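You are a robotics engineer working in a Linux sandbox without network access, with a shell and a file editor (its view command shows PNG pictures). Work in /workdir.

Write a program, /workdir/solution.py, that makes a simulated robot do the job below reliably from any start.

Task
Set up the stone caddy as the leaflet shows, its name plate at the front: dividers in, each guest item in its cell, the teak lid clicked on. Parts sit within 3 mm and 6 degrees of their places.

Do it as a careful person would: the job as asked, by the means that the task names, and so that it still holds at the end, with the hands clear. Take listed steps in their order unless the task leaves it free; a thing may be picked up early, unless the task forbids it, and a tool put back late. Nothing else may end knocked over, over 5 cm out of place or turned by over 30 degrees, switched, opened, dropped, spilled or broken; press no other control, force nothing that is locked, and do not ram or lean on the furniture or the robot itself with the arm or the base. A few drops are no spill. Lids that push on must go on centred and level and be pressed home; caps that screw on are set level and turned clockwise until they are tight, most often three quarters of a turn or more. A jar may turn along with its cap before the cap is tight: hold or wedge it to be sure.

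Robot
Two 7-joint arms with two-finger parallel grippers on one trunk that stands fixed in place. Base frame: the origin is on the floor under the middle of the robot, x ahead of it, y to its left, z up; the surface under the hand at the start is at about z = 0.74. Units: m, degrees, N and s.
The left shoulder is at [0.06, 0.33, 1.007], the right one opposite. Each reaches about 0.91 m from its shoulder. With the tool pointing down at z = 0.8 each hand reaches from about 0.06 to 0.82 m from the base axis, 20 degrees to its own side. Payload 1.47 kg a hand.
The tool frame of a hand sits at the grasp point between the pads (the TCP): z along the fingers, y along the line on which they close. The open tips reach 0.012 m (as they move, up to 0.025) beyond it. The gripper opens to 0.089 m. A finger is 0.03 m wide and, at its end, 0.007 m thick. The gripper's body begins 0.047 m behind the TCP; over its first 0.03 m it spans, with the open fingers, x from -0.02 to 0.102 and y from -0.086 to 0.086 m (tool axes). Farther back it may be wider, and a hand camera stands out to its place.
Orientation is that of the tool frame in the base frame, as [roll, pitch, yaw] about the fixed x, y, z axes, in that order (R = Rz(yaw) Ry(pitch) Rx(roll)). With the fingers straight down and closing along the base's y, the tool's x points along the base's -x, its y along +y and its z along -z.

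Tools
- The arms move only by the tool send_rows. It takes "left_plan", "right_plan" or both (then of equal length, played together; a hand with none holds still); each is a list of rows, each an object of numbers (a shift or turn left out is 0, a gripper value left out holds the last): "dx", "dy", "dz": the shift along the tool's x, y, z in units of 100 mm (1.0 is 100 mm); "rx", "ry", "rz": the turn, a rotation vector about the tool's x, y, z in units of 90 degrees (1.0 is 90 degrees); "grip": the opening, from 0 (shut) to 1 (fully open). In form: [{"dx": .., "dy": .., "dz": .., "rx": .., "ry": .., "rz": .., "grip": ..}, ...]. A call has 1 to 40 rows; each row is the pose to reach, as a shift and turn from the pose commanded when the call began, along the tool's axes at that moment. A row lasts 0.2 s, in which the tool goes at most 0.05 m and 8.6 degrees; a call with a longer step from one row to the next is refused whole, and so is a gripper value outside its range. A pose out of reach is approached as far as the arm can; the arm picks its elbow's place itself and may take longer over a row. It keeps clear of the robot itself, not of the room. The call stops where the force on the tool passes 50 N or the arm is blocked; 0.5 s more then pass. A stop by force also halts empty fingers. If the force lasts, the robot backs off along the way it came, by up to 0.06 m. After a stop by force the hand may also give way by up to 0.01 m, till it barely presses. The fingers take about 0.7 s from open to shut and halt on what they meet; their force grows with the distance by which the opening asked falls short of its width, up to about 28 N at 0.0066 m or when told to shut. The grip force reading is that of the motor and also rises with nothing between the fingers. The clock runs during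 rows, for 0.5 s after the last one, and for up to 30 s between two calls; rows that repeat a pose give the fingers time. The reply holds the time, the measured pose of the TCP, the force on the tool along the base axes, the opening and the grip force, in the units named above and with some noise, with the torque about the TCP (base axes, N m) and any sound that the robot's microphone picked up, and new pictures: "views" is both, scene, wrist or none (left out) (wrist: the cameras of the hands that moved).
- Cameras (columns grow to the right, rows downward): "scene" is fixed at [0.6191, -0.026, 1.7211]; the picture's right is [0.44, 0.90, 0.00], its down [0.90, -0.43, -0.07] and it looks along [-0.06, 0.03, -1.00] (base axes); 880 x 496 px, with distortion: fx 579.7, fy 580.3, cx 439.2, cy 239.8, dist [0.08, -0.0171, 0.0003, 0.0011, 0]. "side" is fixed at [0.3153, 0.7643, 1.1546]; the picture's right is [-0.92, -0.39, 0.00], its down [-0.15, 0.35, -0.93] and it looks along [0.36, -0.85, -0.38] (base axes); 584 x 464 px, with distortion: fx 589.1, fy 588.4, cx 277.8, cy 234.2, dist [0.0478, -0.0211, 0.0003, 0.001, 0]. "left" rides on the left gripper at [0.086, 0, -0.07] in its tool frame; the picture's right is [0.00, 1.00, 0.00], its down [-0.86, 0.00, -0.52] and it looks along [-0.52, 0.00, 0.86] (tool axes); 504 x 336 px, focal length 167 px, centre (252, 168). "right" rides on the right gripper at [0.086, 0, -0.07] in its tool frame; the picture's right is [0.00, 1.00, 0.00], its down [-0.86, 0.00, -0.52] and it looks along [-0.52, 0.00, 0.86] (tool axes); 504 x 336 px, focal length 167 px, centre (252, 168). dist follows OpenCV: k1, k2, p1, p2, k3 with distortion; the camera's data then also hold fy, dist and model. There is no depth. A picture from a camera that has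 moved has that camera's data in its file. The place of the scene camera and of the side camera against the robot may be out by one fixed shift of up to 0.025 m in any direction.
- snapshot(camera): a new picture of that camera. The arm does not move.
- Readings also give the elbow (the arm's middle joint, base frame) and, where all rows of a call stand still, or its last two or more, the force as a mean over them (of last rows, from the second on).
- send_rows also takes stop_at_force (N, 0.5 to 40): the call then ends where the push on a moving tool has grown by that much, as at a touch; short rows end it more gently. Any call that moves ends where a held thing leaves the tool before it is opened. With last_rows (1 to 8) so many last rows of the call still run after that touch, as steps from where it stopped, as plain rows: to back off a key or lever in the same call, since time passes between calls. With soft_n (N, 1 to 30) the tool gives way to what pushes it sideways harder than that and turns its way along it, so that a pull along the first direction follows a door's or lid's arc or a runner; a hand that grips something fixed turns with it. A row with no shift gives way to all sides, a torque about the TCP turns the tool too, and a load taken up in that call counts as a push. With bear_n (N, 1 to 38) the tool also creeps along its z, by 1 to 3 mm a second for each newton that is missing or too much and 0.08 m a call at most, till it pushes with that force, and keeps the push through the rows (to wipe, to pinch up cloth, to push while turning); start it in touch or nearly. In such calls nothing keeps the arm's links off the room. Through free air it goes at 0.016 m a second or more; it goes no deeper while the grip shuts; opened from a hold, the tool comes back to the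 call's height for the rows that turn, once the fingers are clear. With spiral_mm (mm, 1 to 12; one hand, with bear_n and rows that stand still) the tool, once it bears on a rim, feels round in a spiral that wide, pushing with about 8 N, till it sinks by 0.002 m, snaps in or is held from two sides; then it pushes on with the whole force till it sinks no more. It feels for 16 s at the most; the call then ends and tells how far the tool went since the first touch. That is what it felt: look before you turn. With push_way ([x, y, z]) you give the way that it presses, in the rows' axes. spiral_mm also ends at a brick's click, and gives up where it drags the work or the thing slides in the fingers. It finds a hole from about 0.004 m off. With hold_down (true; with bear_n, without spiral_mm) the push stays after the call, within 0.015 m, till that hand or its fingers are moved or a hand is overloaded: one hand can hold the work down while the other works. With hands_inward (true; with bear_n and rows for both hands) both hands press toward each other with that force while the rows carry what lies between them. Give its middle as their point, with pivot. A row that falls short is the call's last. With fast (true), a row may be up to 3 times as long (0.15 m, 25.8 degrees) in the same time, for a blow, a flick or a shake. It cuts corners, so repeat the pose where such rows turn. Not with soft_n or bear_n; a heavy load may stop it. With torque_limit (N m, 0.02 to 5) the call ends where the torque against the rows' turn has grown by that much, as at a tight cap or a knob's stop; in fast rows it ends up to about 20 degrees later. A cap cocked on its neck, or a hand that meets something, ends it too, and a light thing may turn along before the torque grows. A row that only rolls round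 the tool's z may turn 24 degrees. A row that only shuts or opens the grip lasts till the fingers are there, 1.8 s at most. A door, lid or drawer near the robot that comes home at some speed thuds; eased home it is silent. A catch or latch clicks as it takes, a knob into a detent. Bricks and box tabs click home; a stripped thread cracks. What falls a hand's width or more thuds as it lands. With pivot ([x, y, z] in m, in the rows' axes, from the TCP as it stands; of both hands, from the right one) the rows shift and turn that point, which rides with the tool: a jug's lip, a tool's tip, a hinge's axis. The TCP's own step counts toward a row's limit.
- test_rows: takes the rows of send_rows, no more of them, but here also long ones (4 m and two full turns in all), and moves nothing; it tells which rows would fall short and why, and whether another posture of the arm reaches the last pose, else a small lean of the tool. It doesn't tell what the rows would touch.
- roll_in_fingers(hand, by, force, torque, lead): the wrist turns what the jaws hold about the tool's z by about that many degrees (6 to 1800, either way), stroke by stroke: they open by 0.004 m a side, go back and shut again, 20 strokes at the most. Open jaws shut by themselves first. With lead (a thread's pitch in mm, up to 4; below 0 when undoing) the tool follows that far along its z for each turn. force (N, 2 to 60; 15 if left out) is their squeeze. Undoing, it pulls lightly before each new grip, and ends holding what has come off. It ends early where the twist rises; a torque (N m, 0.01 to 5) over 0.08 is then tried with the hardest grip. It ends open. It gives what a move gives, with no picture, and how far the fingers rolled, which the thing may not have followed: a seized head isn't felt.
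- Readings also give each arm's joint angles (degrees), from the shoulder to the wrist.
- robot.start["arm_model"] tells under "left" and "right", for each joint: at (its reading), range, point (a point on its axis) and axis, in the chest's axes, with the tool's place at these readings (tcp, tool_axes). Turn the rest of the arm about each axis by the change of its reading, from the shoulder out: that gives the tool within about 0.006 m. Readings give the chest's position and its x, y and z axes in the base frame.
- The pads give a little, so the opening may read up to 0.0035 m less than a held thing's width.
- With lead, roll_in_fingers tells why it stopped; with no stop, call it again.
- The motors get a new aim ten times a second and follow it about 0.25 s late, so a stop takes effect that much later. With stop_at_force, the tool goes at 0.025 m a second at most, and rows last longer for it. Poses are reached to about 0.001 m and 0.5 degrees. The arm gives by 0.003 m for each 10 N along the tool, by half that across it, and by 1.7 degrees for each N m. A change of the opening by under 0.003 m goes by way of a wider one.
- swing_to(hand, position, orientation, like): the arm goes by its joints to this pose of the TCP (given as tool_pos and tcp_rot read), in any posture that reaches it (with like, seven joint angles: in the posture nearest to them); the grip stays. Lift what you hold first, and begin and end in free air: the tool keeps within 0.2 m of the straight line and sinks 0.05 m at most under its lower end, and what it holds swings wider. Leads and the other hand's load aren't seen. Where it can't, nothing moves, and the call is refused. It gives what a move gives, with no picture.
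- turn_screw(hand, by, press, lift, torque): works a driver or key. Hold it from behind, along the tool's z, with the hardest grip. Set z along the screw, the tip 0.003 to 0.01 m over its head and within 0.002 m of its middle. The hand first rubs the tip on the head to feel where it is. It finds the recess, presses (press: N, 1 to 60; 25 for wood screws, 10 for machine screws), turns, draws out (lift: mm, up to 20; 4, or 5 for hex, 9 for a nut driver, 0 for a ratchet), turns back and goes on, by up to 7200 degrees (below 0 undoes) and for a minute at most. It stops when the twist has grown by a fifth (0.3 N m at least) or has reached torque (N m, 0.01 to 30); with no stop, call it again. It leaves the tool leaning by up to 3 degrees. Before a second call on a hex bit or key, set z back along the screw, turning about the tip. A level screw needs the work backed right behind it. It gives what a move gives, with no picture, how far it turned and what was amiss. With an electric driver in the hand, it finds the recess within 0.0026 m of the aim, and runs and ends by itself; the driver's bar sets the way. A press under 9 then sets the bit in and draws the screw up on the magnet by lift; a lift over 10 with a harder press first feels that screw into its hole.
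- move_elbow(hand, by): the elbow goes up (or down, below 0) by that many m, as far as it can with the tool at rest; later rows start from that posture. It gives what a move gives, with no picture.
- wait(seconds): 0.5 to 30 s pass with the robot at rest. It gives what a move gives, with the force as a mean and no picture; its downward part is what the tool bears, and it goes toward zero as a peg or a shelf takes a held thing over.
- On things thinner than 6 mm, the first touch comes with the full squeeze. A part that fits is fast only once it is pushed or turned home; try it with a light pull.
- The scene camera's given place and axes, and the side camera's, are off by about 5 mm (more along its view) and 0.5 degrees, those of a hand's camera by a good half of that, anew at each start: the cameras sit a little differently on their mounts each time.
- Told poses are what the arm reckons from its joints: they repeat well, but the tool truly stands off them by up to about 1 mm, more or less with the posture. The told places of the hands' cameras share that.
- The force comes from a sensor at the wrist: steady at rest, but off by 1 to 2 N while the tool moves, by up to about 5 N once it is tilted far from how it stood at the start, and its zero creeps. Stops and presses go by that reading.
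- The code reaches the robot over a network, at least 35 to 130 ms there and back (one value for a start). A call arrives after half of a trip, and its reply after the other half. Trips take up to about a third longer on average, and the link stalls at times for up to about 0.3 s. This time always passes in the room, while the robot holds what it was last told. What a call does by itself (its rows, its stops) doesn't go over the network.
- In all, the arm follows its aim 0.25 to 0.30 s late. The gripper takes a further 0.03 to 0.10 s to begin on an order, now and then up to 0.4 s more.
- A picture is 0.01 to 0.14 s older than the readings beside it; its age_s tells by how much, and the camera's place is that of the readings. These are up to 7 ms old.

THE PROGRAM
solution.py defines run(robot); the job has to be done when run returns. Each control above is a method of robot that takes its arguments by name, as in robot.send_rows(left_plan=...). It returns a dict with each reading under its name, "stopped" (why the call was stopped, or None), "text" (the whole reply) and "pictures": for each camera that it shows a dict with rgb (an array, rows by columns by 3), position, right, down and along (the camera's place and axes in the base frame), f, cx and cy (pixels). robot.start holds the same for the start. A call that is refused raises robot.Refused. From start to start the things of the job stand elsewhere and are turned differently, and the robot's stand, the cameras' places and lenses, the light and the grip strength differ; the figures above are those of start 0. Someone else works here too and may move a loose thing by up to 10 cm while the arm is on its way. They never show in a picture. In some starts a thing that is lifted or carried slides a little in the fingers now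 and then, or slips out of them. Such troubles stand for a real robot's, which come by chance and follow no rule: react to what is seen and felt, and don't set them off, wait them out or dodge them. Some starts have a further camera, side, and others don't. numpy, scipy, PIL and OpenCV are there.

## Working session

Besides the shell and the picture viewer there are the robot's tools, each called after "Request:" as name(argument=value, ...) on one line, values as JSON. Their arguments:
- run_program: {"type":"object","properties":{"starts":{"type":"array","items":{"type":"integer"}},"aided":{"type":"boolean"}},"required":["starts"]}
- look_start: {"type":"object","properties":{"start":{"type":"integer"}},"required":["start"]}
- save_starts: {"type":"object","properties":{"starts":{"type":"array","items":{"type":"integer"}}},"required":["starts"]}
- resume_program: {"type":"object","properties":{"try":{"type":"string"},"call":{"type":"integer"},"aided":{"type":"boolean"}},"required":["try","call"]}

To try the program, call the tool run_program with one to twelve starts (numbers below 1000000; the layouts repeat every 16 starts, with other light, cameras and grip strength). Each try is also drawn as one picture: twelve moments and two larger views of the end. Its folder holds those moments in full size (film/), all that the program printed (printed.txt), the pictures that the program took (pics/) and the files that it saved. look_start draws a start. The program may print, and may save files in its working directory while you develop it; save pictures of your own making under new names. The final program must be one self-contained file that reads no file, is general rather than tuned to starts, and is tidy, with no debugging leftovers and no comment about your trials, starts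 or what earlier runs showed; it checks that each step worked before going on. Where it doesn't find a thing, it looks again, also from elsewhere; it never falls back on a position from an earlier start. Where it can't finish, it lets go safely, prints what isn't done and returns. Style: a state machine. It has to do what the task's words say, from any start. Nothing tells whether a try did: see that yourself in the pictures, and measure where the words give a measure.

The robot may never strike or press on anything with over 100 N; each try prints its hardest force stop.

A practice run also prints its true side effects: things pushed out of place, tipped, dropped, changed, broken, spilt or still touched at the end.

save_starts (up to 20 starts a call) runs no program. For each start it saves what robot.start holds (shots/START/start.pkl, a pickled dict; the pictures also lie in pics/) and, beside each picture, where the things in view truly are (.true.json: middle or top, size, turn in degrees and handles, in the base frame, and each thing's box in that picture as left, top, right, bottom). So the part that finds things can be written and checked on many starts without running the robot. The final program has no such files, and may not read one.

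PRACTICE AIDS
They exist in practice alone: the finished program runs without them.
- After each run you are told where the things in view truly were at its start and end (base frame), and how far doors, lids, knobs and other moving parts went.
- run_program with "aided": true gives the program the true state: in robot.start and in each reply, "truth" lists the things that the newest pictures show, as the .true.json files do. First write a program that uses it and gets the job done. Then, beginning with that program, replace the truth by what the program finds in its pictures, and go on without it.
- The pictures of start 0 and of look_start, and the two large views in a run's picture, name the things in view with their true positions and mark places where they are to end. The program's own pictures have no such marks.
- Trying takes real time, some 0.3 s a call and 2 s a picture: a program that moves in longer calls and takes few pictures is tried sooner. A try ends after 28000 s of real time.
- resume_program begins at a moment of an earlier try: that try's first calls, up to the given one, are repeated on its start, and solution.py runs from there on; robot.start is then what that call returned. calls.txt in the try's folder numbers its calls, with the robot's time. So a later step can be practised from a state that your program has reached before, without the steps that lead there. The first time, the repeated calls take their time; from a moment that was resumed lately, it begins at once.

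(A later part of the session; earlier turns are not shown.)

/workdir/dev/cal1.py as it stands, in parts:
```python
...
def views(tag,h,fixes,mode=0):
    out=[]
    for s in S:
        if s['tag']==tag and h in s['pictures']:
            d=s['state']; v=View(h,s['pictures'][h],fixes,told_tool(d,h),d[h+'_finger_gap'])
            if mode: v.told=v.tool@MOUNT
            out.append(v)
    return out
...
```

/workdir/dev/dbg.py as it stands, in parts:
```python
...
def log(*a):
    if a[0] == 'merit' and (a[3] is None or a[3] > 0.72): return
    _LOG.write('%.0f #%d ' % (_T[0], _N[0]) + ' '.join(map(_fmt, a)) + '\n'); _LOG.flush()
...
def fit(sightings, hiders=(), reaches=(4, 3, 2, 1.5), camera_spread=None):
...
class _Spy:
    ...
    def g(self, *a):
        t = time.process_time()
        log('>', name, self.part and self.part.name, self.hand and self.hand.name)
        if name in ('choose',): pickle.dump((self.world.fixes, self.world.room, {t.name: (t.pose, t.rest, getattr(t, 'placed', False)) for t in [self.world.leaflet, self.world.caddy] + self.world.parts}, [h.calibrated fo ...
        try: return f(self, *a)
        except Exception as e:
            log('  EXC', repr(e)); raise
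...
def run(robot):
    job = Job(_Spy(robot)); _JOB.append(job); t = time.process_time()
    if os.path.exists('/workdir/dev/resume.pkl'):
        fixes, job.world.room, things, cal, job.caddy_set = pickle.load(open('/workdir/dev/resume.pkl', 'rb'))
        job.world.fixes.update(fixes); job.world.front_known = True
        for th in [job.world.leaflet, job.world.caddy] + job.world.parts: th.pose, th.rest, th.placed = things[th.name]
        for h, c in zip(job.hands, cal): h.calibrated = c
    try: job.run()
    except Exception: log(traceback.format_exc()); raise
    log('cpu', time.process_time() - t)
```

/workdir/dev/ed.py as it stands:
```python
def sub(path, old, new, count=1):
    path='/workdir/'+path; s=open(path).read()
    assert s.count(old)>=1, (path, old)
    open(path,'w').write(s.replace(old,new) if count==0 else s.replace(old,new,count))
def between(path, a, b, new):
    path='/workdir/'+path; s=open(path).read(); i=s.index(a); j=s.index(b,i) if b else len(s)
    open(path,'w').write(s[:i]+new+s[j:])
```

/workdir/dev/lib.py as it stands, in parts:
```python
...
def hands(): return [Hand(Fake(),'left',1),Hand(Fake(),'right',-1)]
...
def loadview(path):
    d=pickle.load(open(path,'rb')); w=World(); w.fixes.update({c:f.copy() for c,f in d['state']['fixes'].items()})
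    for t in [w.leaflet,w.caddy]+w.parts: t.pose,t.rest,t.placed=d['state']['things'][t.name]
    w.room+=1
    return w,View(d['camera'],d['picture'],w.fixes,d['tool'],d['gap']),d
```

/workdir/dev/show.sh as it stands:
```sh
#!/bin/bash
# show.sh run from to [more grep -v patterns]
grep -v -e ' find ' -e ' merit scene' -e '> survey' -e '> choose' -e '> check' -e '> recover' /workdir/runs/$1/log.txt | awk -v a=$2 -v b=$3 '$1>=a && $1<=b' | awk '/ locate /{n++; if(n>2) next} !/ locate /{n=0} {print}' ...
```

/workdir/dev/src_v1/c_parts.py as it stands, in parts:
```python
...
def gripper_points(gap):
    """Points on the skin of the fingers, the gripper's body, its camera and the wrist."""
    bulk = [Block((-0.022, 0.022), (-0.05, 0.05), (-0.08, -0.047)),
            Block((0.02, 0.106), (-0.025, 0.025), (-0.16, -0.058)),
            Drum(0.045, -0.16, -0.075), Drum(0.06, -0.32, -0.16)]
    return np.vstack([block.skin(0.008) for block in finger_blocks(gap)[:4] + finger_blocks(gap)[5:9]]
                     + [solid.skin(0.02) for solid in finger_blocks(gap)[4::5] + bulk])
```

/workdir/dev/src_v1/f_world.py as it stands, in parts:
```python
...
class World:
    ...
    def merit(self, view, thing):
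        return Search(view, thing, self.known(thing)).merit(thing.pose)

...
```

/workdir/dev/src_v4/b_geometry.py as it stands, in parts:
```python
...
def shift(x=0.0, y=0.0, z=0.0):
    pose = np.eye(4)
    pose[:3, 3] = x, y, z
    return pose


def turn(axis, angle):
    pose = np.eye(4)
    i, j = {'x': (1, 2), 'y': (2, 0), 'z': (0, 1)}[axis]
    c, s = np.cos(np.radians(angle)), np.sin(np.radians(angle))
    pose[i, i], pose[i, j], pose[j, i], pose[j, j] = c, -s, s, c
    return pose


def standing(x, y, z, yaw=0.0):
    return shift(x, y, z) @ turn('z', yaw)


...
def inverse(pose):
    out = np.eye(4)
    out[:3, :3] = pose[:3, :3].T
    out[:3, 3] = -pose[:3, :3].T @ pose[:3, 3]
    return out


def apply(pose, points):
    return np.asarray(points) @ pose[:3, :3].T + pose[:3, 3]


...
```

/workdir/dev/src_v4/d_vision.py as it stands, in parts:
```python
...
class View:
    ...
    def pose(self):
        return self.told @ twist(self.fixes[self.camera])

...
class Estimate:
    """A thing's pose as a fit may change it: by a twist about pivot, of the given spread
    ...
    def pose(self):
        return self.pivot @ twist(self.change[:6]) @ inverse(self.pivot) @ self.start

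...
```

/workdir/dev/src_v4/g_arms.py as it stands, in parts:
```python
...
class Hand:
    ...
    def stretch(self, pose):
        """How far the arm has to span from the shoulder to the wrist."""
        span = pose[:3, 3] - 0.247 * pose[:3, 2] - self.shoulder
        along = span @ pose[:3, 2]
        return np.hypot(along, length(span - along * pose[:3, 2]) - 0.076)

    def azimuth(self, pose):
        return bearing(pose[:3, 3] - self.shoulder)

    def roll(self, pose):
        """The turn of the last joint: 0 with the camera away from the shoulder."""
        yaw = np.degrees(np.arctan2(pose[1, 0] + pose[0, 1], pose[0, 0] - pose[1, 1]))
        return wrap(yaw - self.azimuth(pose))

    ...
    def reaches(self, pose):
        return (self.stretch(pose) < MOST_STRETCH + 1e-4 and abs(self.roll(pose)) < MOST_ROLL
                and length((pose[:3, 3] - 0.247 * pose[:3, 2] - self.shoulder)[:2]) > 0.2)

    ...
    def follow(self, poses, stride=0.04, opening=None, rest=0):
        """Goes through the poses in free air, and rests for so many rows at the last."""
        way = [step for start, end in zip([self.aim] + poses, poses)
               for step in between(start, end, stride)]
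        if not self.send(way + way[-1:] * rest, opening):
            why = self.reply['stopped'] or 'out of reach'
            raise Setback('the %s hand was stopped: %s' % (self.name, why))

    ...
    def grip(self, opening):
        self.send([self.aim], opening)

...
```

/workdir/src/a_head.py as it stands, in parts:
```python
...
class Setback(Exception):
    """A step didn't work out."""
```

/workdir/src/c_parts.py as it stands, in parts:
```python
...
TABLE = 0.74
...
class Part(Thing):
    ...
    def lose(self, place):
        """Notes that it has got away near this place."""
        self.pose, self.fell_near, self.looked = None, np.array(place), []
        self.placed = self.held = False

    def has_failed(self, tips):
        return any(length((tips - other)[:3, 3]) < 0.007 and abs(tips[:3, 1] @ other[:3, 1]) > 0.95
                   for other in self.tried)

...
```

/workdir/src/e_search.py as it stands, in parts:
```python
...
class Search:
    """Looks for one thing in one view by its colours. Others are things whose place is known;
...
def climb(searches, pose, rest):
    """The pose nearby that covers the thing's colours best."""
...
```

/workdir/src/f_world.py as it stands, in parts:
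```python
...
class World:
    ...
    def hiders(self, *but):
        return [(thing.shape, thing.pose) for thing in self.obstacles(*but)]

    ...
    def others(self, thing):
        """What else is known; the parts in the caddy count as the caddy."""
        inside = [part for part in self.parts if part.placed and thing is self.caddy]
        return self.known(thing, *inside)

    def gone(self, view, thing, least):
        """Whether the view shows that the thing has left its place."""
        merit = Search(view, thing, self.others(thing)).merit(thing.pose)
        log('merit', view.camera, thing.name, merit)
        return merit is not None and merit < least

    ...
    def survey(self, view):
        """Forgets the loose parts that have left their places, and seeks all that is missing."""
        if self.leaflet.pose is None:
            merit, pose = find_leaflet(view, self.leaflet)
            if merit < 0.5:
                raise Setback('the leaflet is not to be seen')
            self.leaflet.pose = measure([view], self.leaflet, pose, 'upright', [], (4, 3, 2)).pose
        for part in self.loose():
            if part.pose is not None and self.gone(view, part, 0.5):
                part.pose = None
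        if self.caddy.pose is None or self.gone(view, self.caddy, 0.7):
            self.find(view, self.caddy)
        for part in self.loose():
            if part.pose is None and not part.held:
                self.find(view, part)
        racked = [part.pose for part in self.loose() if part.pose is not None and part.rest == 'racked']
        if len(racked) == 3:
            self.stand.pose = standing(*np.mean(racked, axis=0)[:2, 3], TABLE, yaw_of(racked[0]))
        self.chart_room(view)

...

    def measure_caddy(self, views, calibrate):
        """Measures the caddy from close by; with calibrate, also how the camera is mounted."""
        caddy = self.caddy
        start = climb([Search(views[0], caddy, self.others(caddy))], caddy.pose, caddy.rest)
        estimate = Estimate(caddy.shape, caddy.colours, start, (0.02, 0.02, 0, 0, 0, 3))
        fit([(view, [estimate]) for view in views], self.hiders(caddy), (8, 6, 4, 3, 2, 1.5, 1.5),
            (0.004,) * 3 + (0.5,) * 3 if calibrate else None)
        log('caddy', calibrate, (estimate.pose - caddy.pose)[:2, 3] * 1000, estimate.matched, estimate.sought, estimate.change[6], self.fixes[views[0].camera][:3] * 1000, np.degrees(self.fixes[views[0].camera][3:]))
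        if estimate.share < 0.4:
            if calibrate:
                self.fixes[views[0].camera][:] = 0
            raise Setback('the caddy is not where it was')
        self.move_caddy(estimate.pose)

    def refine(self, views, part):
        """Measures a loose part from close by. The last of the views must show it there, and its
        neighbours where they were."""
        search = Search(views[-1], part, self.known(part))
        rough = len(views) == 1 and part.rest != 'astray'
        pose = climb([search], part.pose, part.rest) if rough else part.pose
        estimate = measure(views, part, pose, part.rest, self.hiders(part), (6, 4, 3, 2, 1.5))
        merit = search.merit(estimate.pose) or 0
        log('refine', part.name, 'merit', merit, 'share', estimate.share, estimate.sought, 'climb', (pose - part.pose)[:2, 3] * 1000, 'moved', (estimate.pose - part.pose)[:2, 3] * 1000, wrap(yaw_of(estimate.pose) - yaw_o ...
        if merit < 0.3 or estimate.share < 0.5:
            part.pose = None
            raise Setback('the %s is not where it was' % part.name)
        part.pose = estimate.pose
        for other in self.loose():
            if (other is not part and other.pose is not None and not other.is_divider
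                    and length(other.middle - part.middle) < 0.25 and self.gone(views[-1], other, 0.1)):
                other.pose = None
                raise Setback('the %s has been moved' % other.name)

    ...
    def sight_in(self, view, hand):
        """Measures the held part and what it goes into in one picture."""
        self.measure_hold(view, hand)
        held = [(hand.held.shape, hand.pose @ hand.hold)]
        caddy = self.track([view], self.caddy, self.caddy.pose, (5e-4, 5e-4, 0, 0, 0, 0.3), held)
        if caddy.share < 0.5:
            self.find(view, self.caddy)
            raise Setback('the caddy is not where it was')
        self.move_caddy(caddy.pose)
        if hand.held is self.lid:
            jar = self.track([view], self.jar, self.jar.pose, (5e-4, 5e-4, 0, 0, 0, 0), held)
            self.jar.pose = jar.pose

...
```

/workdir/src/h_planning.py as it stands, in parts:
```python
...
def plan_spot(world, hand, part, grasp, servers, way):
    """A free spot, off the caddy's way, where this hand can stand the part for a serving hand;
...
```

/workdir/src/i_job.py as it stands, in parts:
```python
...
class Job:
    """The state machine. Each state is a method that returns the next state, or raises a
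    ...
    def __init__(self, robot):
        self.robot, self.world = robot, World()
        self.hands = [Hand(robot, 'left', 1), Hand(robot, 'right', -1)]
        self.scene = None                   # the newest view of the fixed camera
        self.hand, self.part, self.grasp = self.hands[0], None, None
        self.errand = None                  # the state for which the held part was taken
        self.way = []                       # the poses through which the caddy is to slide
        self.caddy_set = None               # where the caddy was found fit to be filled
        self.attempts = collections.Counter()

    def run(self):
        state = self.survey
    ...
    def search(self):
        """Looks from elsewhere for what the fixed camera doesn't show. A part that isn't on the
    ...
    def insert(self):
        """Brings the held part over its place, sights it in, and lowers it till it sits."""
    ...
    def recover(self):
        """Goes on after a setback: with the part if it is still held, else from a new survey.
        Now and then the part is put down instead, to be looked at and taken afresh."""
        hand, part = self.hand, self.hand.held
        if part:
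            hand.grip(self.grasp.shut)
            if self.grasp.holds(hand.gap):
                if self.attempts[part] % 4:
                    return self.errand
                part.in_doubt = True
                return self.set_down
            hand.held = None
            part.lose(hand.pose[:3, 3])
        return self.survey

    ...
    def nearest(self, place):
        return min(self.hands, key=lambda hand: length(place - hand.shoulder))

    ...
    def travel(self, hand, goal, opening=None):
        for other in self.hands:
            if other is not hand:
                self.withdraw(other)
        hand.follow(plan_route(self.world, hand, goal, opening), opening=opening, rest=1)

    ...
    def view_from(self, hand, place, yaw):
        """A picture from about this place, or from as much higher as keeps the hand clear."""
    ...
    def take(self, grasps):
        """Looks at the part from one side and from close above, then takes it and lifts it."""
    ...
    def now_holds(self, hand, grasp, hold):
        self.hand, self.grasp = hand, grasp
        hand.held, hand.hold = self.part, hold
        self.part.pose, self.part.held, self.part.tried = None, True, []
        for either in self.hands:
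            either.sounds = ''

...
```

```bash
cd /workdir; dev/show.sh 026_start18 0 215 | head -30; dev/show.sh 026_start22 100 1400 | grep -v -e 'true-hold' -e 'track ' -e ' refine ' -e ' spot ' -e 'put_right' -e 'EXC Setback(.injected' | awk '/ locate /{if(l)next; l=1} !/ locate /{l=0} {print}' | cut -c1-120
```

```text
12 #5 > read_plate None left
27 #8 caddy True [2.27 -2.84] 445 448 0.01 [0.02 -1.89 3.19] [-0.10 -0.19 -0.11]
27 #8 aligned [6.74 -2.45 15.19] 0.99
37 #10 plate 1.00 0.00
45 #13 plate 1.00 0.23
53 #16 > calibrate cotton jar left
83 #26 caddy True [-1.19 2.26] 1475 1546 -0.10 [0.64 -2.79 1.43] [0.15 -0.06 -0.05]
83 #26 aligned [5.87 0.55 14.22] 0.99
83 #26 > pick_to_shift cotton jar left
100 #29 refine cotton jar merit 0.92 share 0.72 151 climb [0.00 2.00] moved [0.30 0.25] 0.00 at [562.51 176.83]
107 #32 refine cotton jar merit 0.94 share 0.71 297 climb [0.00 0.00] moved [0.06 -0.69] 0.00 at [562.57 176.14]
112 #36 grip cotton jar 28.90 27.60 slant 0.00 lean 0.00 play 12.00
113 #37 > put_right cotton jar left
113 #37 > set_down cotton jar left
128 #44 > slide None left
138 #47 caddy False [0.93 0.42] 407 417 0.34 [0.64 -2.79 1.43] [0.15 -0.06 -0.05]
158 #57 > calibrate L left
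185 #67 caddy True [53.03 3.68] 1570 1599 -0.25 [0.17 -3.12 1.68] [0.04 0.09 0.07]
185 #67   EXC Setback('the caddy has been moved')
193 #70 > slide None left
202 #73 caddy False [0.88 -0.14] 397 405 0.26 [0.17 -3.12 1.68] [0.04 0.09 0.07]
115 #40 > slide None right
124 #43 caddy False [0.81 -1.65] 361 392 0.12 [0.06 0.84 -1.48] [-0.04 -0.05 -0.02]
138 #52 > calibrate L left
166 #62 caddy True [0.01 0.06] 1331 1391 -0.04 [-0.86 0.91 -1.47] [-0.03 -0.16 -0.06]
166 #62 aligned [-7.99 6.23 24.29] 0.98
166 #62 > pick_to_insert L left
190 #72 grip L 4.80 22.20 slant 0.00 lean 0.00 play 12.00
192 #73 > insert L left
200 #76 INJECTED drop L over stand attempts before 1
209 #81   TRUE missing L [([0.608, 0.234, 0.777], 50.0, 0)]
209 #81 > examine L left
232 #88 locate L astray 1.00 0.90 646 [607.00 233.59 778.24] z [-0.01 0.00 1.00]
232 #88    marks 0.98 0.19
232 #88 > pick_to_shift L left
255 #97 grip L 4.80 21.40 slant 0.00 lean 0.13 play 12.00
257 #98 > set_down L left
276 #106 > pick_to_insert L left
298 #117 grip L 4.80 21.10 slant 0.00 lean 0.00 play 12.00
300 #118 > insert L left
309 #121 INJECTED drop L over stand attempts before 3
318 #126   TRUE missing L [([0.753, 0.214, 0.742], 77.0, 90)]
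318 #126 > examine L left
343 #134 locate L fallen 1.00 0.75 615 [752.48 213.17 743.04] z [-0.97 0.23 -0.00]
343 #134    marks 0.87 0.04
343 #134 > pick_to_shift L left
367 #144 grip L 40.00 17.40 slant 90.00 lean 0.00 play 12.00
368 #145 > hand_over L left
385 #151 taker 4.80 [-0.72 -0.61 0.49] slant 0.00
388 #153 > set_down L right
407 #162 > calibrate L right
431 #171 caddy True [0.15 1.14] 1285 1335 -0.04 [-1.58 2.29 0.58] [-0.42 -0.14 -0.01]
431 #171 > pick_to_insert L right
452 #182 grip L 4.80 21.70 slant 0.00 lean 0.00 play 12.00
454 #183 > insert L right
460 #185 INJECTED drop L over caddy attempts before 3
470 #190   TRUE missing L [([0.541, 0.002, 0.789], 91.0, 13)]
470 #190 > examine L left
493 #197 locate L astray 1.00 0.98 551 [539.91 1.72 790.36] z [0.00 0.23 0.97]
493 #197    marks 0.73 0.10
493 #197 > pick_to_shift L left
516 #207 grip L 4.80 21.60 slant 15.00 lean 1.67 play 12.00
518 #208 > set_down L left
538 #217 > pick_to_insert L right
557 #227 grip L 4.80 21.10 slant 0.00 lean 0.00 play 12.00
558 #228 > insert L right
565 #231 hold L [-0.07 0.20 -0.48] [0.00 0.47 0.15] 81 83
576 #237 lower L at [0.23 -0.06 -26.20] [0.10 0.00 0.03]
577 #238    push [0.33 0.14 -25.90] [0.03 -0.28 -1.76] [-0.04 0.08 -0.00]
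580 #240 lower L at [-0.77 0.55 -25.20] [0.10 -0.00 -0.07]
581 #241    push [-1.07 0.35 -23.90] [0.06 -0.04 -0.14] [-0.03 0.00 -0.01]
586 #242 lower L at [-0.77 0.35 -0.30] [0.10 -0.10 -0.07]
590 #246 DONE L attempts 3
598 #249 > pick_to_insert S1 left
618 #259 grip S1 4.80 21.30 slant 0.00 lean 0.00 play 12.00
620 #260 > insert S1 left
627 #263 INJECTED drop S1 over caddy attempts before 1
635 #268   TRUE missing S1 [([0.656, 0.228, 0.766], -85.0, 0), ([0.494, -0.004, 0.79], -1.0, 90)]
635 #268 > examine S1 right
656 #275 locate S1 astray 1.00 0.86 508 [493.81 -2.96 790.72] z [-0.03 -1.00 0.00]
656 #275    marks 0.75 0.07
656 #275 > pick_to_shift S1 left
689 #287 grip S1 40.30 17.00 slant 90.00 lean 17.12 play 12.00
690 #288 > hand_over S1 left
704 #293 taker 5.20 [-0.09 -1.79 0.19] slant 0.00
707 #295 > set_down S1 right
731 #305 > pick_to_insert S1 right
752 #315 grip S1 4.80 22.00 slant 0.00 lean 0.00 play 12.00
754 #316 > insert S1 right
762 #319 INJECTED drop S1 over caddy attempts before 3
770 #324   TRUE missing S1 [([0.656, 0.228, 0.766], -85.0, 0), ([0.594, 0.023, 0.789], -4.0, 89)]
770 #324 > examine S1 left
794 #331 locate S1 astray 1.00 0.89 537 [593.66 23.00 789.56] z [-0.06 -1.00 0.02]
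794 #331    marks 0.67 0.05
794 #331 > pick_to_shift S1 left
818 #341 grip S1 40.00 16.60 slant 90.00 lean 9.69 play 12.00
820 #342 > hand_over S1 left
833 #347 taker 5.20 [-0.55 -0.82 0.41] slant 0.00
837 #349 > set_down S1 right
862 #359 > pick_to_insert S1 right
877 #365 merit right shower cap 0.62
882 #369 grip S1 4.80 21.50 slant 0.00 lean 0.00 play 12.00
884 #370 > insert S1 right
891 #373   ! send_rows None {'right hand out of reach, approached as far as the arm can': 'row 1 (row 1: the arm is stre
891 #373 INJECTED drop S1 over stand attempts before 3
902 #379   TRUE missing S1 [([0.656, 0.228, 0.766], -85.0, 0), ([0.583, 0.182, 0.754], 38.0, 90)]
902 #379 > examine S1 left
927 #388 locate S1 astray 1.00 0.84 496 [581.90 181.44 754.86] z [0.62 -0.79 0.00]
927 #388    marks 1.20 0.04
927 #388 > pick_to_shift S1 left
950 #398 grip S1 40.00 17.10 slant 90.00 lean 14.06 play 12.00
952 #399 > hand_over S1 left
966 #405 taker 5.20 [-0.24 -0.72 0.37] slant 0.00
970 #407 > set_down S1 right
988 #416 > pick_to_insert S1 left
1009 #426 grip S1 4.80 21.50 slant 0.00 lean 0.00 play 12.00
1010 #427 > insert S1 left
1017 #430 hold S1 [-0.20 -0.19 0.14] [0.01 -0.28 -0.08] 76 80
1032 #436 lower S1 at [0.01 0.05 -0.91] [-0.00 0.10 0.14]
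1037 #440 DONE S1 attempts 3
1043 #443 > pick_to_insert S2 left
1063 #453 grip S2 4.80 21.70 slant 0.00 lean 0.00 play 12.00
1064 #454 > insert S2 left
1070 #456 INJECTED drop S2 over stand attempts before 1
1081 #461   TRUE missing S2 [([0.632, 0.343, 0.742], 135.0, 90), ([0.562, 0.043, 0.774], -1.0, 0)]
1081 #461 > examine S2 left
1104 #468 locate S2 fallen 1.00 0.68 558 [631.35 342.43 743.09] z [-0.71 -0.70 0.00]
1104 #468    marks 1.66 0.05
1104 #468 > pick_to_shift S2 left
1124 #477 grip S2 40.00 17.30 slant 90.00 lean 0.00 play 12.00
1126 #478 > hand_over S2 left
1141 #484 taker 5.20 [-0.28 -0.07 1.04] slant 0.00
1145 #486 > set_down S2 right
1169 #496 > pick_to_insert S2 right
1185 #502 merit right shower cap 0.61
1190 #506 grip S2 4.80 22.00 slant 0.00 lean 0.00 play 12.00
1191 #507 > insert S2 right
1191 #507   EXC Setback('there is no free way for the right hand')
1198 #508 > set_down S2 right
1202 #510 INJECTED drop S2 over caddy attempts before 4
1214 #515   TRUE missing S2 [([0.637, -0.166, 0.76], -64.0, 0), ([0.562, 0.043, 0.774], -1.0, 0)]
1214 #515 > examine S2 right
1235 #522 locate S2 upright 0.99 0.91 572 [636.31 -164.87 760.86] z [-0.00 -0.00 1.00]
1235 #522    marks 1.23 0.08
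1235 #522 > pick_to_insert S2 right
1246 #525 merit right teak lid 0.68
1257 #532 grip S2 4.80 21.80 slant 0.00 lean 0.00 play 12.00
1258 #533 > insert S2 right
1266 #536   EXC Refused('row 1 steps farther than a row can; nothing moved')
1266 #537 > insert S2 right
1272 #539 hold S2 [0.09 0.33 0.06] [-0.09 0.16 0.17] 82 82
1278 #541 lower S2 at [0.23 -0.26 -26.15] [-0.20 -0.00 0.05]
1279 #542    push [0.24 -0.16 -25.95] [0.06 0.87 -2.37] [-0.01 -0.10 -0.02]
1282 #544 lower S2 at [0.64 -0.17 -25.95] [-0.10 -0.00 0.05]
1283 #545    push [0.24 -0.16 -24.55] [-0.56 0.87 -1.85] [-0.01 -0.02 -0.00]
1286 #547 lower S2 at [1.43 -0.27 -26.65] [-0.10 -0.00 0.05]
1287 #548    push [1.33 -0.37 -26.45] [-1.08 0.49 -1.70] [0.00 0.08 0.01]
1289 #550 lower S2 at [0.74 0.03 -25.65] [-0.10 0.10 0.05]
1291 #551    push [0.74 -0.07 -24.65] [0.03 -0.34 -0.04] [-0.01 -0.01 -0.02]
1295 #552 lower S2 at [0.54 0.03 -1.05] [-0.10 -0.00 0.05]
1299 #556 DONE S2 attempts 3
1299 #556 > give_up S2 right
1306 #558 cpu 107.63
```

```bash
cd /workdir; dev/show.sh 026_start25 200 1500 | grep -v -e 'true-hold' -e 'track ' -e ' spot ' -e 'put_right' -e 'EXC Setback(.injected' -e ' push ' -e ' taker' -e ' hold '| awk '/ refine /{if($5+0>0.6 && $7+0>0.8)next} {print}' | awk '/ locate /{if(l)next; l=1} !/ locate /{l=0} {print}' | cut -c1-130
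```

```text
212 #81 caddy True [0.15 -1.22] 1411 1453 -0.08 [3.67 2.13 -3.01] [0.00 0.00 -0.10]
212 #81 aligned [1.07 16.53 25.46] 1.00
212 #81 > pick_to_insert L left
225 #84 refine L merit 0.76 share 0.98 186 climb [0.00 1.00] moved [0.22 -0.69] 0.15 at [635.89 308.28]
231 #87 refine L merit 0.50 share 0.89 270 climb [0.00 0.00] moved [0.15 0.16] 0.08 at [636.03 308.44]
236 #91 grip L 4.80 27.20 slant 0.00 lean 0.00 play 12.00
237 #92 > insert L left
244 #95 INJECTED drop L over caddy attempts before 1
254 #100   TRUE missing L [([0.628, 0.031, 0.76], -92.0, 0)]
254 #100 > examine L left
279 #108 locate L upright 1.00 0.98 558 [628.69 31.56 760.85] z [-0.00 0.00 1.00]
279 #108    marks 0.69 0.11
279 #108 > pick_to_insert L left
290 #111 refine L merit 0.87 share 0.93 228 climb [-1.00 2.00] moved [-0.15 0.29] 0.04 at [628.54 31.85]
296 #114 refine L merit 0.39 share 0.89 312 climb [0.00 0.00] moved [0.08 0.03] 0.01 at [628.62 31.88]
301 #118 grip L 4.80 25.80 slant 0.00 lean 0.00 play 12.00
303 #119 > insert L left
312 #122 INJECTED drop L over stand attempts before 2
320 #127   TRUE missing L [([0.654, 0.195, 0.742], 62.0, 90)]
320 #127 > examine L left
344 #135 locate L fallen 1.00 0.77 349 [654.63 195.96 742.75] z [0.89 -0.46 0.00]
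344 #135    marks 0.85 0.05
344 #135 > pick_to_shift L left
355 #137 refine L merit 0.89 share 0.63 113 climb [-2.00 0.00] moved [-2.31 -0.59] 0.16 at [634.54 204.54]
362 #140 refine L merit 0.93 share 0.84 201 climb [0.00 0.00] moved [1.81 0.34] -0.14 at [636.35 204.89]
367 #144 grip L 40.50 27.30 slant 90.00 lean 0.00 play 12.00
368 #145 > hand_over L left
386 #153 > set_down L right
405 #162 > calibrate L right
430 #171 caddy True [-0.98 0.73] 1261 1313 -0.09 [0.62 0.20 -3.11] [0.16 0.00 -0.10]
430 #171 > pick_to_insert L right
438 #174 refine L merit 0.79 share 1.00 224 climb [-4.00 6.00] moved [-2.72 5.95] 0.08 at [424.57 -297.04]
446 #178 refine L merit 0.74 share 0.95 385 climb [0.00 0.00] moved [0.38 -0.05] -0.09 at [424.95 -297.09]
451 #182 grip L 4.80 26.30 slant 0.00 lean 0.00 play 12.00
453 #183 > insert L right
461 #186 INJECTED drop L over caddy attempts before 3
471 #191   TRUE missing L [([0.545, 0.066, 0.788], -91.0, 12)]
471 #191 > examine L left
494 #198 locate L astray 1.00 0.99 526 [545.43 66.74 788.29] z [-0.00 -0.21 0.98]
494 #198    marks 0.82 0.04
494 #198 > pick_to_shift L left
504 #201 refine L merit 0.96 share 0.95 222 climb [0.00 0.00] moved [-0.70 0.34] 0.04 at [544.80 71.31]
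511 #204 refine L merit 0.92 share 0.96 290 climb [0.00 0.00] moved [0.40 -0.75] -0.09 at [545.21 70.56]
516 #208 grip L 4.80 26.50 slant 15.00 lean 2.62 play 12.00
517 #209 > set_down L left
535 #217 > pick_to_insert L left
545 #220 refine L merit 0.80 share 0.96 228 climb [-2.00 0.00] moved [-0.70 0.20] 0.03 at [409.30 240.20]
550 #223 refine L merit 0.66 share 0.91 312 climb [0.00 0.00] moved [0.24 -0.02] -0.01 at [409.54 240.18]
555 #227 grip L 4.80 26.90 slant 0.00 lean 0.00 play 12.00
557 #228 > insert L left
574 #235 lower L at [0.27 -0.46 -0.21] [-0.10 -0.20 0.24]
578 #239 DONE L attempts 3
585 #242 > pick_to_insert S1 left
594 #245 refine S1 merit 0.81 share 0.82 176 climb [-0.00 -3.00] moved [-0.44 -1.25] -0.04 at [673.79 331.22]
600 #248 refine S1 merit 0.78 share 0.82 248 climb [0.00 0.00] moved [0.20 0.12] 0.19 at [673.99 331.33]
605 #252 grip S1 4.80 26.40 slant 0.00 lean 0.00 play 12.00
606 #253 > insert S1 left
616 #256 INJECTED drop S1 over stand attempts before 1
624 #261   TRUE missing S1 [([0.619, 0.235, 0.76], 115.0, 0), ([0.712, 0.354, 0.766], -59.0, 0)]
624 #261 > examine S1 left
647 #268 locate S1 upright 0.99 0.97 427 [619.44 235.47 760.65] z [-0.00 -0.00 1.00]
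647 #268    marks 0.00 0.09
647 #268 > pick_to_insert S1 left
656 #270 refine S1 merit 0.84 share 0.98 138 climb [-1.00 -1.00] moved [-0.53 0.08] 0.18 at [618.91 235.55]
662 #273 refine S1 merit 0.70 share 0.97 210 climb [0.00 0.00] moved [0.00 0.02] -0.06 at [618.91 235.58]
667 #277 grip S1 4.80 26.90 slant 0.00 lean 0.00 play 12.00
668 #278 > insert S1 left
677 #281 INJECTED drop S1 over caddy attempts before 2
685 #286   TRUE missing S1 [([0.53, 0.021, 0.812], -10.0, 17), ([0.712, 0.354, 0.766], -59.0, 0)]
685 #286 > examine S1 left
709 #294 locate S1 astray 1.00 0.94 538 [529.84 21.09 812.65] z [-0.29 0.05 0.96]
709 #294    marks 0.81 0.03
709 #294 > pick_to_shift S1 left
721 #297 refine S1 merit 0.97 share 0.91 192 climb [0.00 0.00] moved [0.06 0.92] -0.02 at [535.62 20.98]
727 #300 refine S1 merit 0.82 share 0.89 333 climb [0.00 0.00] moved [0.11 -0.42] -0.11 at [535.73 20.55]
727 #300 merit left teak lid 0.65
732 #304 grip S1 5.30 26.80 slant 15.00 lean 2.35 play 12.00
733 #305 > set_down S1 left
754 #314 > pick_to_insert S1 left
764 #317 refine S1 merit 0.85 share 0.99 160 climb [2.00 1.00] moved [1.45 1.89] 0.37 at [696.45 166.89]
770 #320 refine S1 merit 0.53 share 0.98 226 climb [0.00 0.00] moved [0.09 -0.08] -0.10 at [696.54 166.81]
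774 #324 grip S1 4.80 26.40 slant 0.00 lean 0.00 play 12.00
776 #325 > insert S1 left
782 #327 INJECTED drop S1 over caddy attempts before 3
790 #332   TRUE missing S1 [([0.541, 0.104, 0.796], -179.0, 46), ([0.712, 0.354, 0.766], -59.0, 0)]
790 #332 > examine S1 left
814 #339 locate S1 astray 1.00 0.81 550 [541.66 106.00 798.89] z [0.02 -0.79 0.61]
814 #339    marks 0.00 0.03
814 #339 > pick_to_shift S1 left
825 #342 refine S1 merit 0.71 share 0.90 175 climb [0.00 0.00] moved [-0.85 0.68] 0.24 at [540.51 122.56]
825 #342   EXC Setback('the left hand cannot take the S1')
832 #345   TRUE S1 [0.01 -3.04 0.95] tilt 46
832 #345 > drag S1 left
854 #350 dragged S1 0 False [-41.59 68.34 0.00] [-40.89 68.63 -0.56] [0.50 0.60 0.40]
863 #354   TRUE missing S1 [([0.542, 0.192, 0.742], -180.0, 90), ([0.712, 0.354, 0.766], -59.0, 0)]
863 #354 > examine S1 left
888 #362 locate S1 fallen 1.00 0.81 364 [542.22 192.41 742.81] z [-0.02 1.00 0.00]
888 #362    marks 0.08 0.93
888 #362 > pick_to_shift S1 left
900 #365 refine S1 merit 0.92 share 0.59 176 climb [-0.80 -0.03] moved [0.80 1.36] -0.17 at [542.72 213.77]
906 #368 refine S1 merit 0.92 share 0.84 302 climb [0.00 0.00] moved [-0.71 -0.99] -0.01 at [542.00 212.78]
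910 #372 grip S1 39.90 20.10 slant 90.00 lean 0.00 play 6.00
912 #373 > hand_over S1 left
929 #380 > set_down S1 right
936 #382   ! send_rows stopped in row 20 (right hand): the held thing left the tool;  {}
936 #382   EXC Setback('the right hand was stopped: stopped in row 20 (right hand): the held thing left the tool; ')
942 #386   TRUE missing S1 [([0.427, -0.19, 0.76], 120.0, 0), ([0.712, 0.354, 0.766], -59.0, 0)]
942 #386 > examine S1 right
961 #393 locate S1 upright 1.00 0.97 533 [427.32 -190.05 760.56] z [-0.00 -0.00 1.00]
961 #393    marks 1.08 0.04
961 #393 > pick_to_insert S1 right
973 #396 refine S1 merit 0.81 share 1.00 176 climb [0.00 2.00] moved [-0.11 0.30] 0.13 at [427.21 -189.75]
979 #399 refine S1 merit 0.66 share 0.97 314 climb [0.00 0.00] moved [-0.13 -0.03] -0.08 at [427.08 -189.78]
984 #403 grip S1 4.80 26.40 slant 0.00 lean 0.00 play 12.00
986 #404 > insert S1 right
989 #405   ! send_rows stopped in row 13 (right hand): the held thing left the tool;  {'heard': 'thud'}
989 #405   EXC Setback('the right hand was stopped: stopped in row 13 (right hand): the held thing left the tool; ')
995 #409   TRUE missing S1 [([0.441, -0.148, 0.76], 130.0, 0), ([0.712, 0.354, 0.766], -59.0, 0)]
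995 #409 > examine S1 right
1016 #416 locate S1 upright 0.98 0.93 572 [440.76 -147.63 760.62] z [-0.00 0.00 1.00]
1016 #416    marks 0.95 0.04
1016 #416 > pick_to_insert S1 right
1027 #419 refine S1 merit 0.78 share 0.99 154 climb [-1.00 -1.00] moved [-0.18 -0.05] 0.07 at [440.58 -147.69]
1033 #422 refine S1 merit 0.58 share 0.88 314 climb [0.00 0.00] moved [-0.17 0.24] 0.01 at [440.41 -147.44]
1038 #426 grip S1 4.80 25.80 slant 0.00 lean 0.00 play 12.00
1040 #427 > insert S1 right
1058 #434 lower S1 at [-0.09 -0.00 -0.49] [-0.00 -0.10 -0.05]
1063 #438 DONE S1 attempts 9
1069 #441 > pick_to_insert S2 left
1078 #444 refine S2 merit 0.81 share 0.85 176 climb [0.00 -2.00] moved [-0.63 -1.62] -0.29 at [712.27 354.51]
1084 #447 refine S2 merit 0.73 share 0.82 248 climb [0.00 0.00] moved [0.09 0.05] 0.02 at [712.36 354.55]
1088 #451 grip S2 4.80 26.20 slant 0.00 lean 0.00 play 12.00
1090 #452 > insert S2 left
1094 #454   ! send_rows None {'heard': 'thud'}
1094 #454 INJECTED drop S2 over stand attempts before 1
1105 #459   TRUE missing S2 [([0.54, 0.083, 0.774], -180.0, 0), ([0.776, 0.253, 0.742], -81.0, 90)]
1105 #459 > examine S2 left
1129 #467 locate S2 fallen 1.00 0.78 518 [776.13 253.83 742.85] z [0.99 0.17 0.00]
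1129 #467    marks 0.82 0.04
1129 #467 > pick_to_shift S2 left
1142 #470 refine S2 merit 0.89 share 0.81 176 climb [-0.06 0.39] moved [-0.39 0.60] -0.20 at [756.02 251.09]
1148 #473 refine S2 merit 0.92 share 0.88 302 climb [0.00 0.00] moved [0.14 -0.40] 0.11 at [756.16 250.69]
1153 #477 grip S2 39.90 24.70 slant 90.00 lean 0.00 play 6.00
1154 #478 > hand_over S2 left
1174 #486 > set_down S2 right
1200 #496 > pick_to_insert S2 left
1210 #499 refine S2 merit 0.80 share 1.00 176 climb [1.00 1.00] moved [1.77 -0.57] 0.04 at [396.77 -135.57]
1216 #502 refine S2 merit 0.68 share 0.94 248 climb [0.00 0.00] moved [0.28 0.13] 0.09 at [397.05 -135.44]
1220 #506 grip S2 4.80 26.50 slant 0.00 lean 0.00 play 12.00
1222 #507 > insert S2 left
1231 #510 INJECTED drop S2 over stand attempts before 3
1240 #515   TRUE missing S2 [([0.54, 0.083, 0.774], -180.0, 0), ([0.609, 0.209, 0.742], 89.0, 90)]
1240 #515 > examine S2 left
1264 #523 locate S2 fallen 1.00 0.73 375 [609.04 209.85 742.81] z [-1.00 0.01 -0.00]
1264 #523    marks 0.00 0.07
1264 #523 > pick_to_shift S2 left
1276 #526 refine S2 merit 0 share 0.00 0 climb [-166.92 -97.75] moved [-166.92 -97.75] -18.25 at [422.12 112.34]
1276 #526   EXC Setback('the S2 is not where it was')
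1283 #529   TRUE missing S2 [([0.54, 0.083, 0.774], -180.0, 0), ([0.655, 0.181, 0.742], 85.0, 90)]
1283 #529 > examine S2 left
1307 #537 locate S2 fallen 1.00 0.81 270 [655.23 181.86 742.71] z [-1.00 0.08 0.00]
1307 #537    marks 1.03 0.05
1307 #537 > pick_to_shift S2 left
1319 #540 refine S2 merit 0.88 share 0.97 108 climb [-0.08 -0.79] moved [-0.35 -0.49] 0.11 at [674.81 179.82]
1324 #543 refine S2 merit 0.86 share 0.97 184 climb [0.00 0.00] moved [0.18 0.84] 0.00 at [674.99 180.66]
1329 #547 grip S2 39.90 24.60 slant 90.00 lean 0.00 play 12.00
1330 #548 > hand_over S2 left
1349 #556 > set_down S2 right
1371 #565 > pick_to_insert S2 left
1380 #568 refine S2 merit 0.81 share 0.99 176 climb [0.00 -2.00] moved [0.11 -1.97] 0.19 at [395.11 -136.97]
1386 #571 refine S2 merit 0.67 share 0.91 248 climb [0.00 0.00] moved [0.27 0.16] 0.05 at [395.38 -136.81]
1391 #575 grip S2 4.80 26.80 slant 0.00 lean 0.00 play 12.00
1393 #576 > insert S2 left
1401 #579 INJECTED drop S2 over stand attempts before 5
1412 #584   TRUE missing S2 [([0.54, 0.083, 0.774], -180.0, 0), ([0.738, 0.243, 0.76], -82.0, 0)]
1412 #584 > examine S2 left
1436 #591 locate S2 upright 1.00 0.94 472 [737.96 244.18 760.69] z [-0.00 0.00 1.00]
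1436 #591    marks 1.28 0.03
1436 #591 > pick_to_insert S2 left
1446 #594 refine S2 merit 0.83 share 0.99 162 climb [0.00 1.00] moved [0.01 -0.57] 0.04 at [737.96 243.61]
1452 #597 refine S2 merit 0.75 share 0.91 234 climb [0.00 0.00] moved [-0.09 0.01] -0.09 at [737.87 243.62]
1457 #601 grip S2 4.80 26.30 slant 0.00 lean 0.00 play 12.00
1458 #602 > insert S2 left
1473 #608 lower S2 at [-0.05 0.02 -22.47] [0.10 0.17 0.24]
1476 #611 lower S2 at [-0.44 0.52 -21.96] [0.11 0.07 0.34]
1481 #613 lower S2 at [0.05 0.42 -6.06] [0.10 0.17 0.24]
1486 #618 DONE S2 attempts 2
1486 #618 > give_up S2 left
1492 #620 cpu 137.56
```

```bash
cd /workdir; cat > /tmp/e4.py <<'E'
import sys; sys.path.insert(0,'/workdir/dev')
from ed import *
sub('src/c_parts.py','''    def has_failed''','''    def forget(self):
        """Notes that it is no longer where it was. If it lay astray, it will be close by."""
        if self.rest == 'astray':
            self.lose(self.middle)
        self.pose = None

    def has_failed''')
sub('src/f_world.py','''self.gone(view, part, 0.5):
                part.pose = None''','''self.gone(view, part, 0.5):
                part.forget()''')
sub('src/f_world.py','''        merit = search.merit(estimate.pose) or 0
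''','''        merit = search.merit(estimate.pose)
''')
sub('src/f_world.py','''        if merit < 0.3 or estimate.share < 0.5:
            part.pose = None''','''        if estimate.share < 0.5 or (len(views) == 1 if merit is None else merit < 0.3):
            part.forget()''')
sub('src/f_world.py','''                other.pose = None
''','''                other.forget()
''')
between('src/f_world.py','    def measure_caddy',"        log('caddy'",'''    def fit_caddy(self, views, hiders=(), camera_spread=None):
        """Fits the caddy, which may be some way off its known pose."""
        caddy = self.caddy
        start = climb([Search(views[0], caddy, self.others(caddy))], caddy.pose, caddy.rest)
        estimate = Estimate(caddy.shape, caddy.colours, start, (0.02, 0.02, 0, 0, 0, 3))
        fit([(view, [estimate]) for view in views], self.hiders(caddy) + list(hiders),
            (8, 6, 4, 3, 2, 1.5, 1.5), camera_spread)
        return estimate

    def measure_caddy(self, views, calibrate):
        """Measures the caddy from close by; with calibrate, also how the camera is mounted."""
        estimate = self.fit_caddy(views, (), (0.004,) * 3 + (0.5,) * 3 if calibrate else None)
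''')
sub('src/f_world.py',"(estimate.pose - caddy.pose)[:2, 3] * 1000","(estimate.pose - self.caddy.pose)[:2, 3] * 1000")
sub('src/f_world.py','''        if caddy.share < 0.5:
            self.find''','''        if caddy.share < 0.85:
            caddy = max(caddy, self.fit_caddy([view], held), key=lambda estimate: estimate.share)
            log('wide', caddy.share, (caddy.pose - self.caddy.pose)[:2, 3] * 1000)
        if caddy.share < 0.5:
            self.find''')
sub('src/i_job.py','''                if self.attempts[part] % 4:
''','''                self.fumbles += 1
                if self.fumbles % 2:
''')
sub('src/i_job.py','''        Now and then the part is put down instead, to be looked at and taken afresh."""''','''        Every second time the part is put down instead, to be looked at and taken afresh."""''')
sub('src/i_job.py','''        self.attempts = collections.Counter()
''','''        self.attempts = collections.Counter()
        self.fumbles = 0                    # setbacks since the held part was taken
''')
sub('src/i_job.py','''        self.hand, self.grasp = hand, grasp
''','''        self.hand, self.grasp, self.fumbles = hand, grasp, 0
''')
E
python /tmp/e4.py; cat > /tmp/t.py <<'E'
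import sys; sys.path.insert(0,'/workdir/dev')
from lib import *
for n in (217,250,307,338):
    w,v,d=loadview(f'/workdir/runs/026_start16/views/{n}.pkl'); H=hands(); h=[h for h in H if h.name==v.camera][0]
    h.pose=v.tool; h.gap=v.gap; h.held=w.parts[0]; h.hold=d['state']['held'][h.name][1]
    w.sight_in(v,h); print(w.caddy.middle,[t['centre'] for t in d['truth'] if 'caddy' in t['name']])
E
python /tmp/t.py
cat > dev/e_lid2.py <<'E'

def _choose(self):
    w = self.world; lid = self.part = w.lid
    self.hand = hand = self.nearest(lid.middle)
    if not hand.calibrated: return self.calibrate
    if lid.fell_near is not None: return self.examine
    if _STEP[0]:
        for yaw in (0, 90, 180): self.view_from(hand, lid.middle + (0, 0, 0.04), hand.azimuth(lid.pose) + yaw - 90)
        return self.give_up
    _STEP[0] = 1
    self.take([g for g in lid.grasps if 44 < g.slant < 46])
    hand.follow([shift(z=0.16) @ hand.aim])
    spot = plan_spot(w, hand, lid, lid.head, self.hands, [])
    options = []
    for yaw in range(0, 360, 15):
        for tilt in (130, -130):
            tool = standing(*spot[:2, 3], TABLE + 0.075, yaw) @ turn('y', tilt) @ inverse(hand.hold)
            if tool[2, 2] < 0 and hand.reaches(tool): options.append((hand.stretch(tool) + abs(hand.roll(tool)) / 1000, len(options), tool))
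    tool = min(options)[2]
    self.travel(hand, shift(z=0.08) @ tool)
    hand.follow([shift(z=max(0, TABLE + 0.01 - apply(tool, gripper_points(0.05))[:, 2].min())) @ tool])
    hand.grip(0.05)
    hand.follow([shift(z=0.12) @ hand.aim])
    raise Setback('dropped')
_STEP = [0]
Job.choose = _choose
Job.MOST_ATTEMPTS = 4
E
dev/build.sh dev/dbg.py dev/e_lid2.py
```

```text
hold long divider [ 0.16 -0.14  5.3 ] [ 0.02  0.14 -0.02] 70 85
track caddy [ 0.13 -0.   -0.  ] [-0.    0.   -0.48] 209 320
wide 0.88 [0.11 8.14]
[0.52131262 0.08910312 0.76      ] [[0.522, 0.089, 0.76]]
hold long divider [ 0.32 -0.11  5.29] [ 0.05  0.43 -0.05] 72 85
track caddy [ 0.19 -0.   -0.  ] [-0.   -0.   -0.02] 213 332
wide 0.89 [0.19 8.93]
[0.52151972 0.08989388 0.76      ] [[0.522, 0.089, 0.76]]
hold long divider [-0.05  0.2  -1.06] [-0.07  0.6   0.15] 78 78
track caddy [-0.09  0.    0.  ] [-0.   -0.   -0.37] 181 267
wide 0.83 [-0.04  8.52]
[0.52147514 0.08947739 0.76      ] [[0.522, 0.089, 0.76]]
hold long divider [-0.02  0.18 -1.12] [-0.03  0.58  0.13] 78 78
track caddy [ 0.09 -0.    0.  ] [-0. -0. -0.] 188 271
wide 0.84 [0.13 8.55]
[0.52155291 0.08950775 0.76      ] [[0.522, 0.089, 0.76]]
```

Request:
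run_program(starts=[22,25], aided=true)

```text
start 22: the program ran to its end; ended at 167 s after 59 calls; force stops 0; side effects: none; picture: runs/027_start22/film.png
truly, at the start (base frame, m): stone caddy middle [0.616, 0.014, 0.76], turned -91.0 degrees; long divider middle [0.611, 0.224, 0.766], turned -85.0 degrees; short divider middle [0.656, 0.228, 0.766], turned -85.0 degrees; short divider middle [0.701, 0.232, 0.766], turned -85.0 degrees; guest shampoo bottle middle [0.518, 0.202, 0.786], turned 144.0 degrees; guest body lotion bottle middle [0.561, -0.192, 0.786], turned 78.0 degrees; guest shower gel bottle middle [0.762, -0.015, 0.786], turned -137.0 degrees; bath salts box middle [0.443, 0.038, 0.769], turned 80.0 degrees; shower cap box middle [0.557, -0.118, 0.769], turned -167.0 degrees; cotton jar middle [0.698, -0.29, 0.766], turned 173.0 degrees; teak lid middle [0.5, -0.038, 0.747], turned 136.0 degrees
truly, at the end (base frame, m): stone caddy middle [0.616, 0.014, 0.76], turned -91.0 degrees; long divider middle [0.611, 0.224, 0.766], turned -85.0 degrees; short divider middle [0.656, 0.228, 0.766], turned -85.0 degrees; short divider middle [0.701, 0.232, 0.766], turned -85.0 degrees; guest shampoo bottle middle [0.518, 0.202, 0.786], turned 144.0 degrees; guest body lotion bottle middle [0.561, -0.192, 0.786], turned 78.0 degrees; guest shower gel bottle middle [0.762, -0.015, 0.786], turned -137.0 degrees; bath salts box middle [0.443, 0.038, 0.769], turned 80.0 degrees; shower cap box middle [0.557, -0.118, 0.769], turned -167.0 degrees; cotton jar middle [0.698, -0.29, 0.766], turned 173.0 degrees; teak lid middle [0.42, -0.122, 0.758], turned -35.0 degrees
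Setback: dropped
Not done: long divider, first short divider, second short divider, shampoo, body lotion, shower gel, bath salts, shower cap, cotton jar, teak lid

start 25: the program ran to its end; ended at 177 s after 61 calls; force stops 0; side effects: none; picture: runs/027_start25/film.png
truly, at the start (base frame, m): stone caddy middle [0.766, 0.102, 0.76], turned -87.0 degrees; long divider middle [0.636, 0.308, 0.766], turned -59.0 degrees; short divider middle [0.675, 0.331, 0.766], turned -59.0 degrees; short divider middle [0.713, 0.354, 0.766], turned -59.0 degrees; guest shampoo bottle middle [0.63, -0.134, 0.786], turned 165.0 degrees; guest body lotion bottle middle [0.75, -0.172, 0.786], turned -58.0 degrees; guest shower gel bottle middle [0.493, -0.074, 0.786], turned 172.0 degrees; bath salts box middle [0.508, -0.185, 0.769], turned 57.0 degrees; shower cap box middle [0.622, 0.08, 0.769], turned 73.0 degrees; cotton jar middle [0.645, -0.306, 0.766], turned 17.0 degrees; teak lid middle [0.531, 0.069, 0.747], turned -177.0 degrees; divider stand middle [0.675, 0.331, 0.748], turned -59.0 degrees
truly, at the end (base frame, m): stone caddy middle [0.766, 0.102, 0.76], turned -87.0 degrees; long divider middle [0.636, 0.308, 0.766], turned -59.0 degrees; short divider middle [0.675, 0.331, 0.766], turned -59.0 degrees; short divider middle [0.713, 0.354, 0.766], turned -59.0 degrees; guest shampoo bottle middle [0.63, -0.134, 0.786], turned 165.0 degrees; guest body lotion bottle middle [0.75, -0.172, 0.786], turned -58.0 degrees; guest shower gel bottle middle [0.493, -0.074, 0.786], turned 172.0 degrees; bath salts box middle [0.508, -0.185, 0.769], turned 57.0 degrees; shower cap box middle [0.622, 0.08, 0.769], turned 73.0 degrees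; cotton jar middle [0.645, -0.306, 0.766], turned 17.0 degrees; teak lid middle [0.437, 0.065, 0.747], turned 39.0 degrees
Setback: dropped
Not done: long divider, first short divider, second short divider, shampoo, body lotion, shower gel, bath salts, shower cap, cotton jar, teak lid
```

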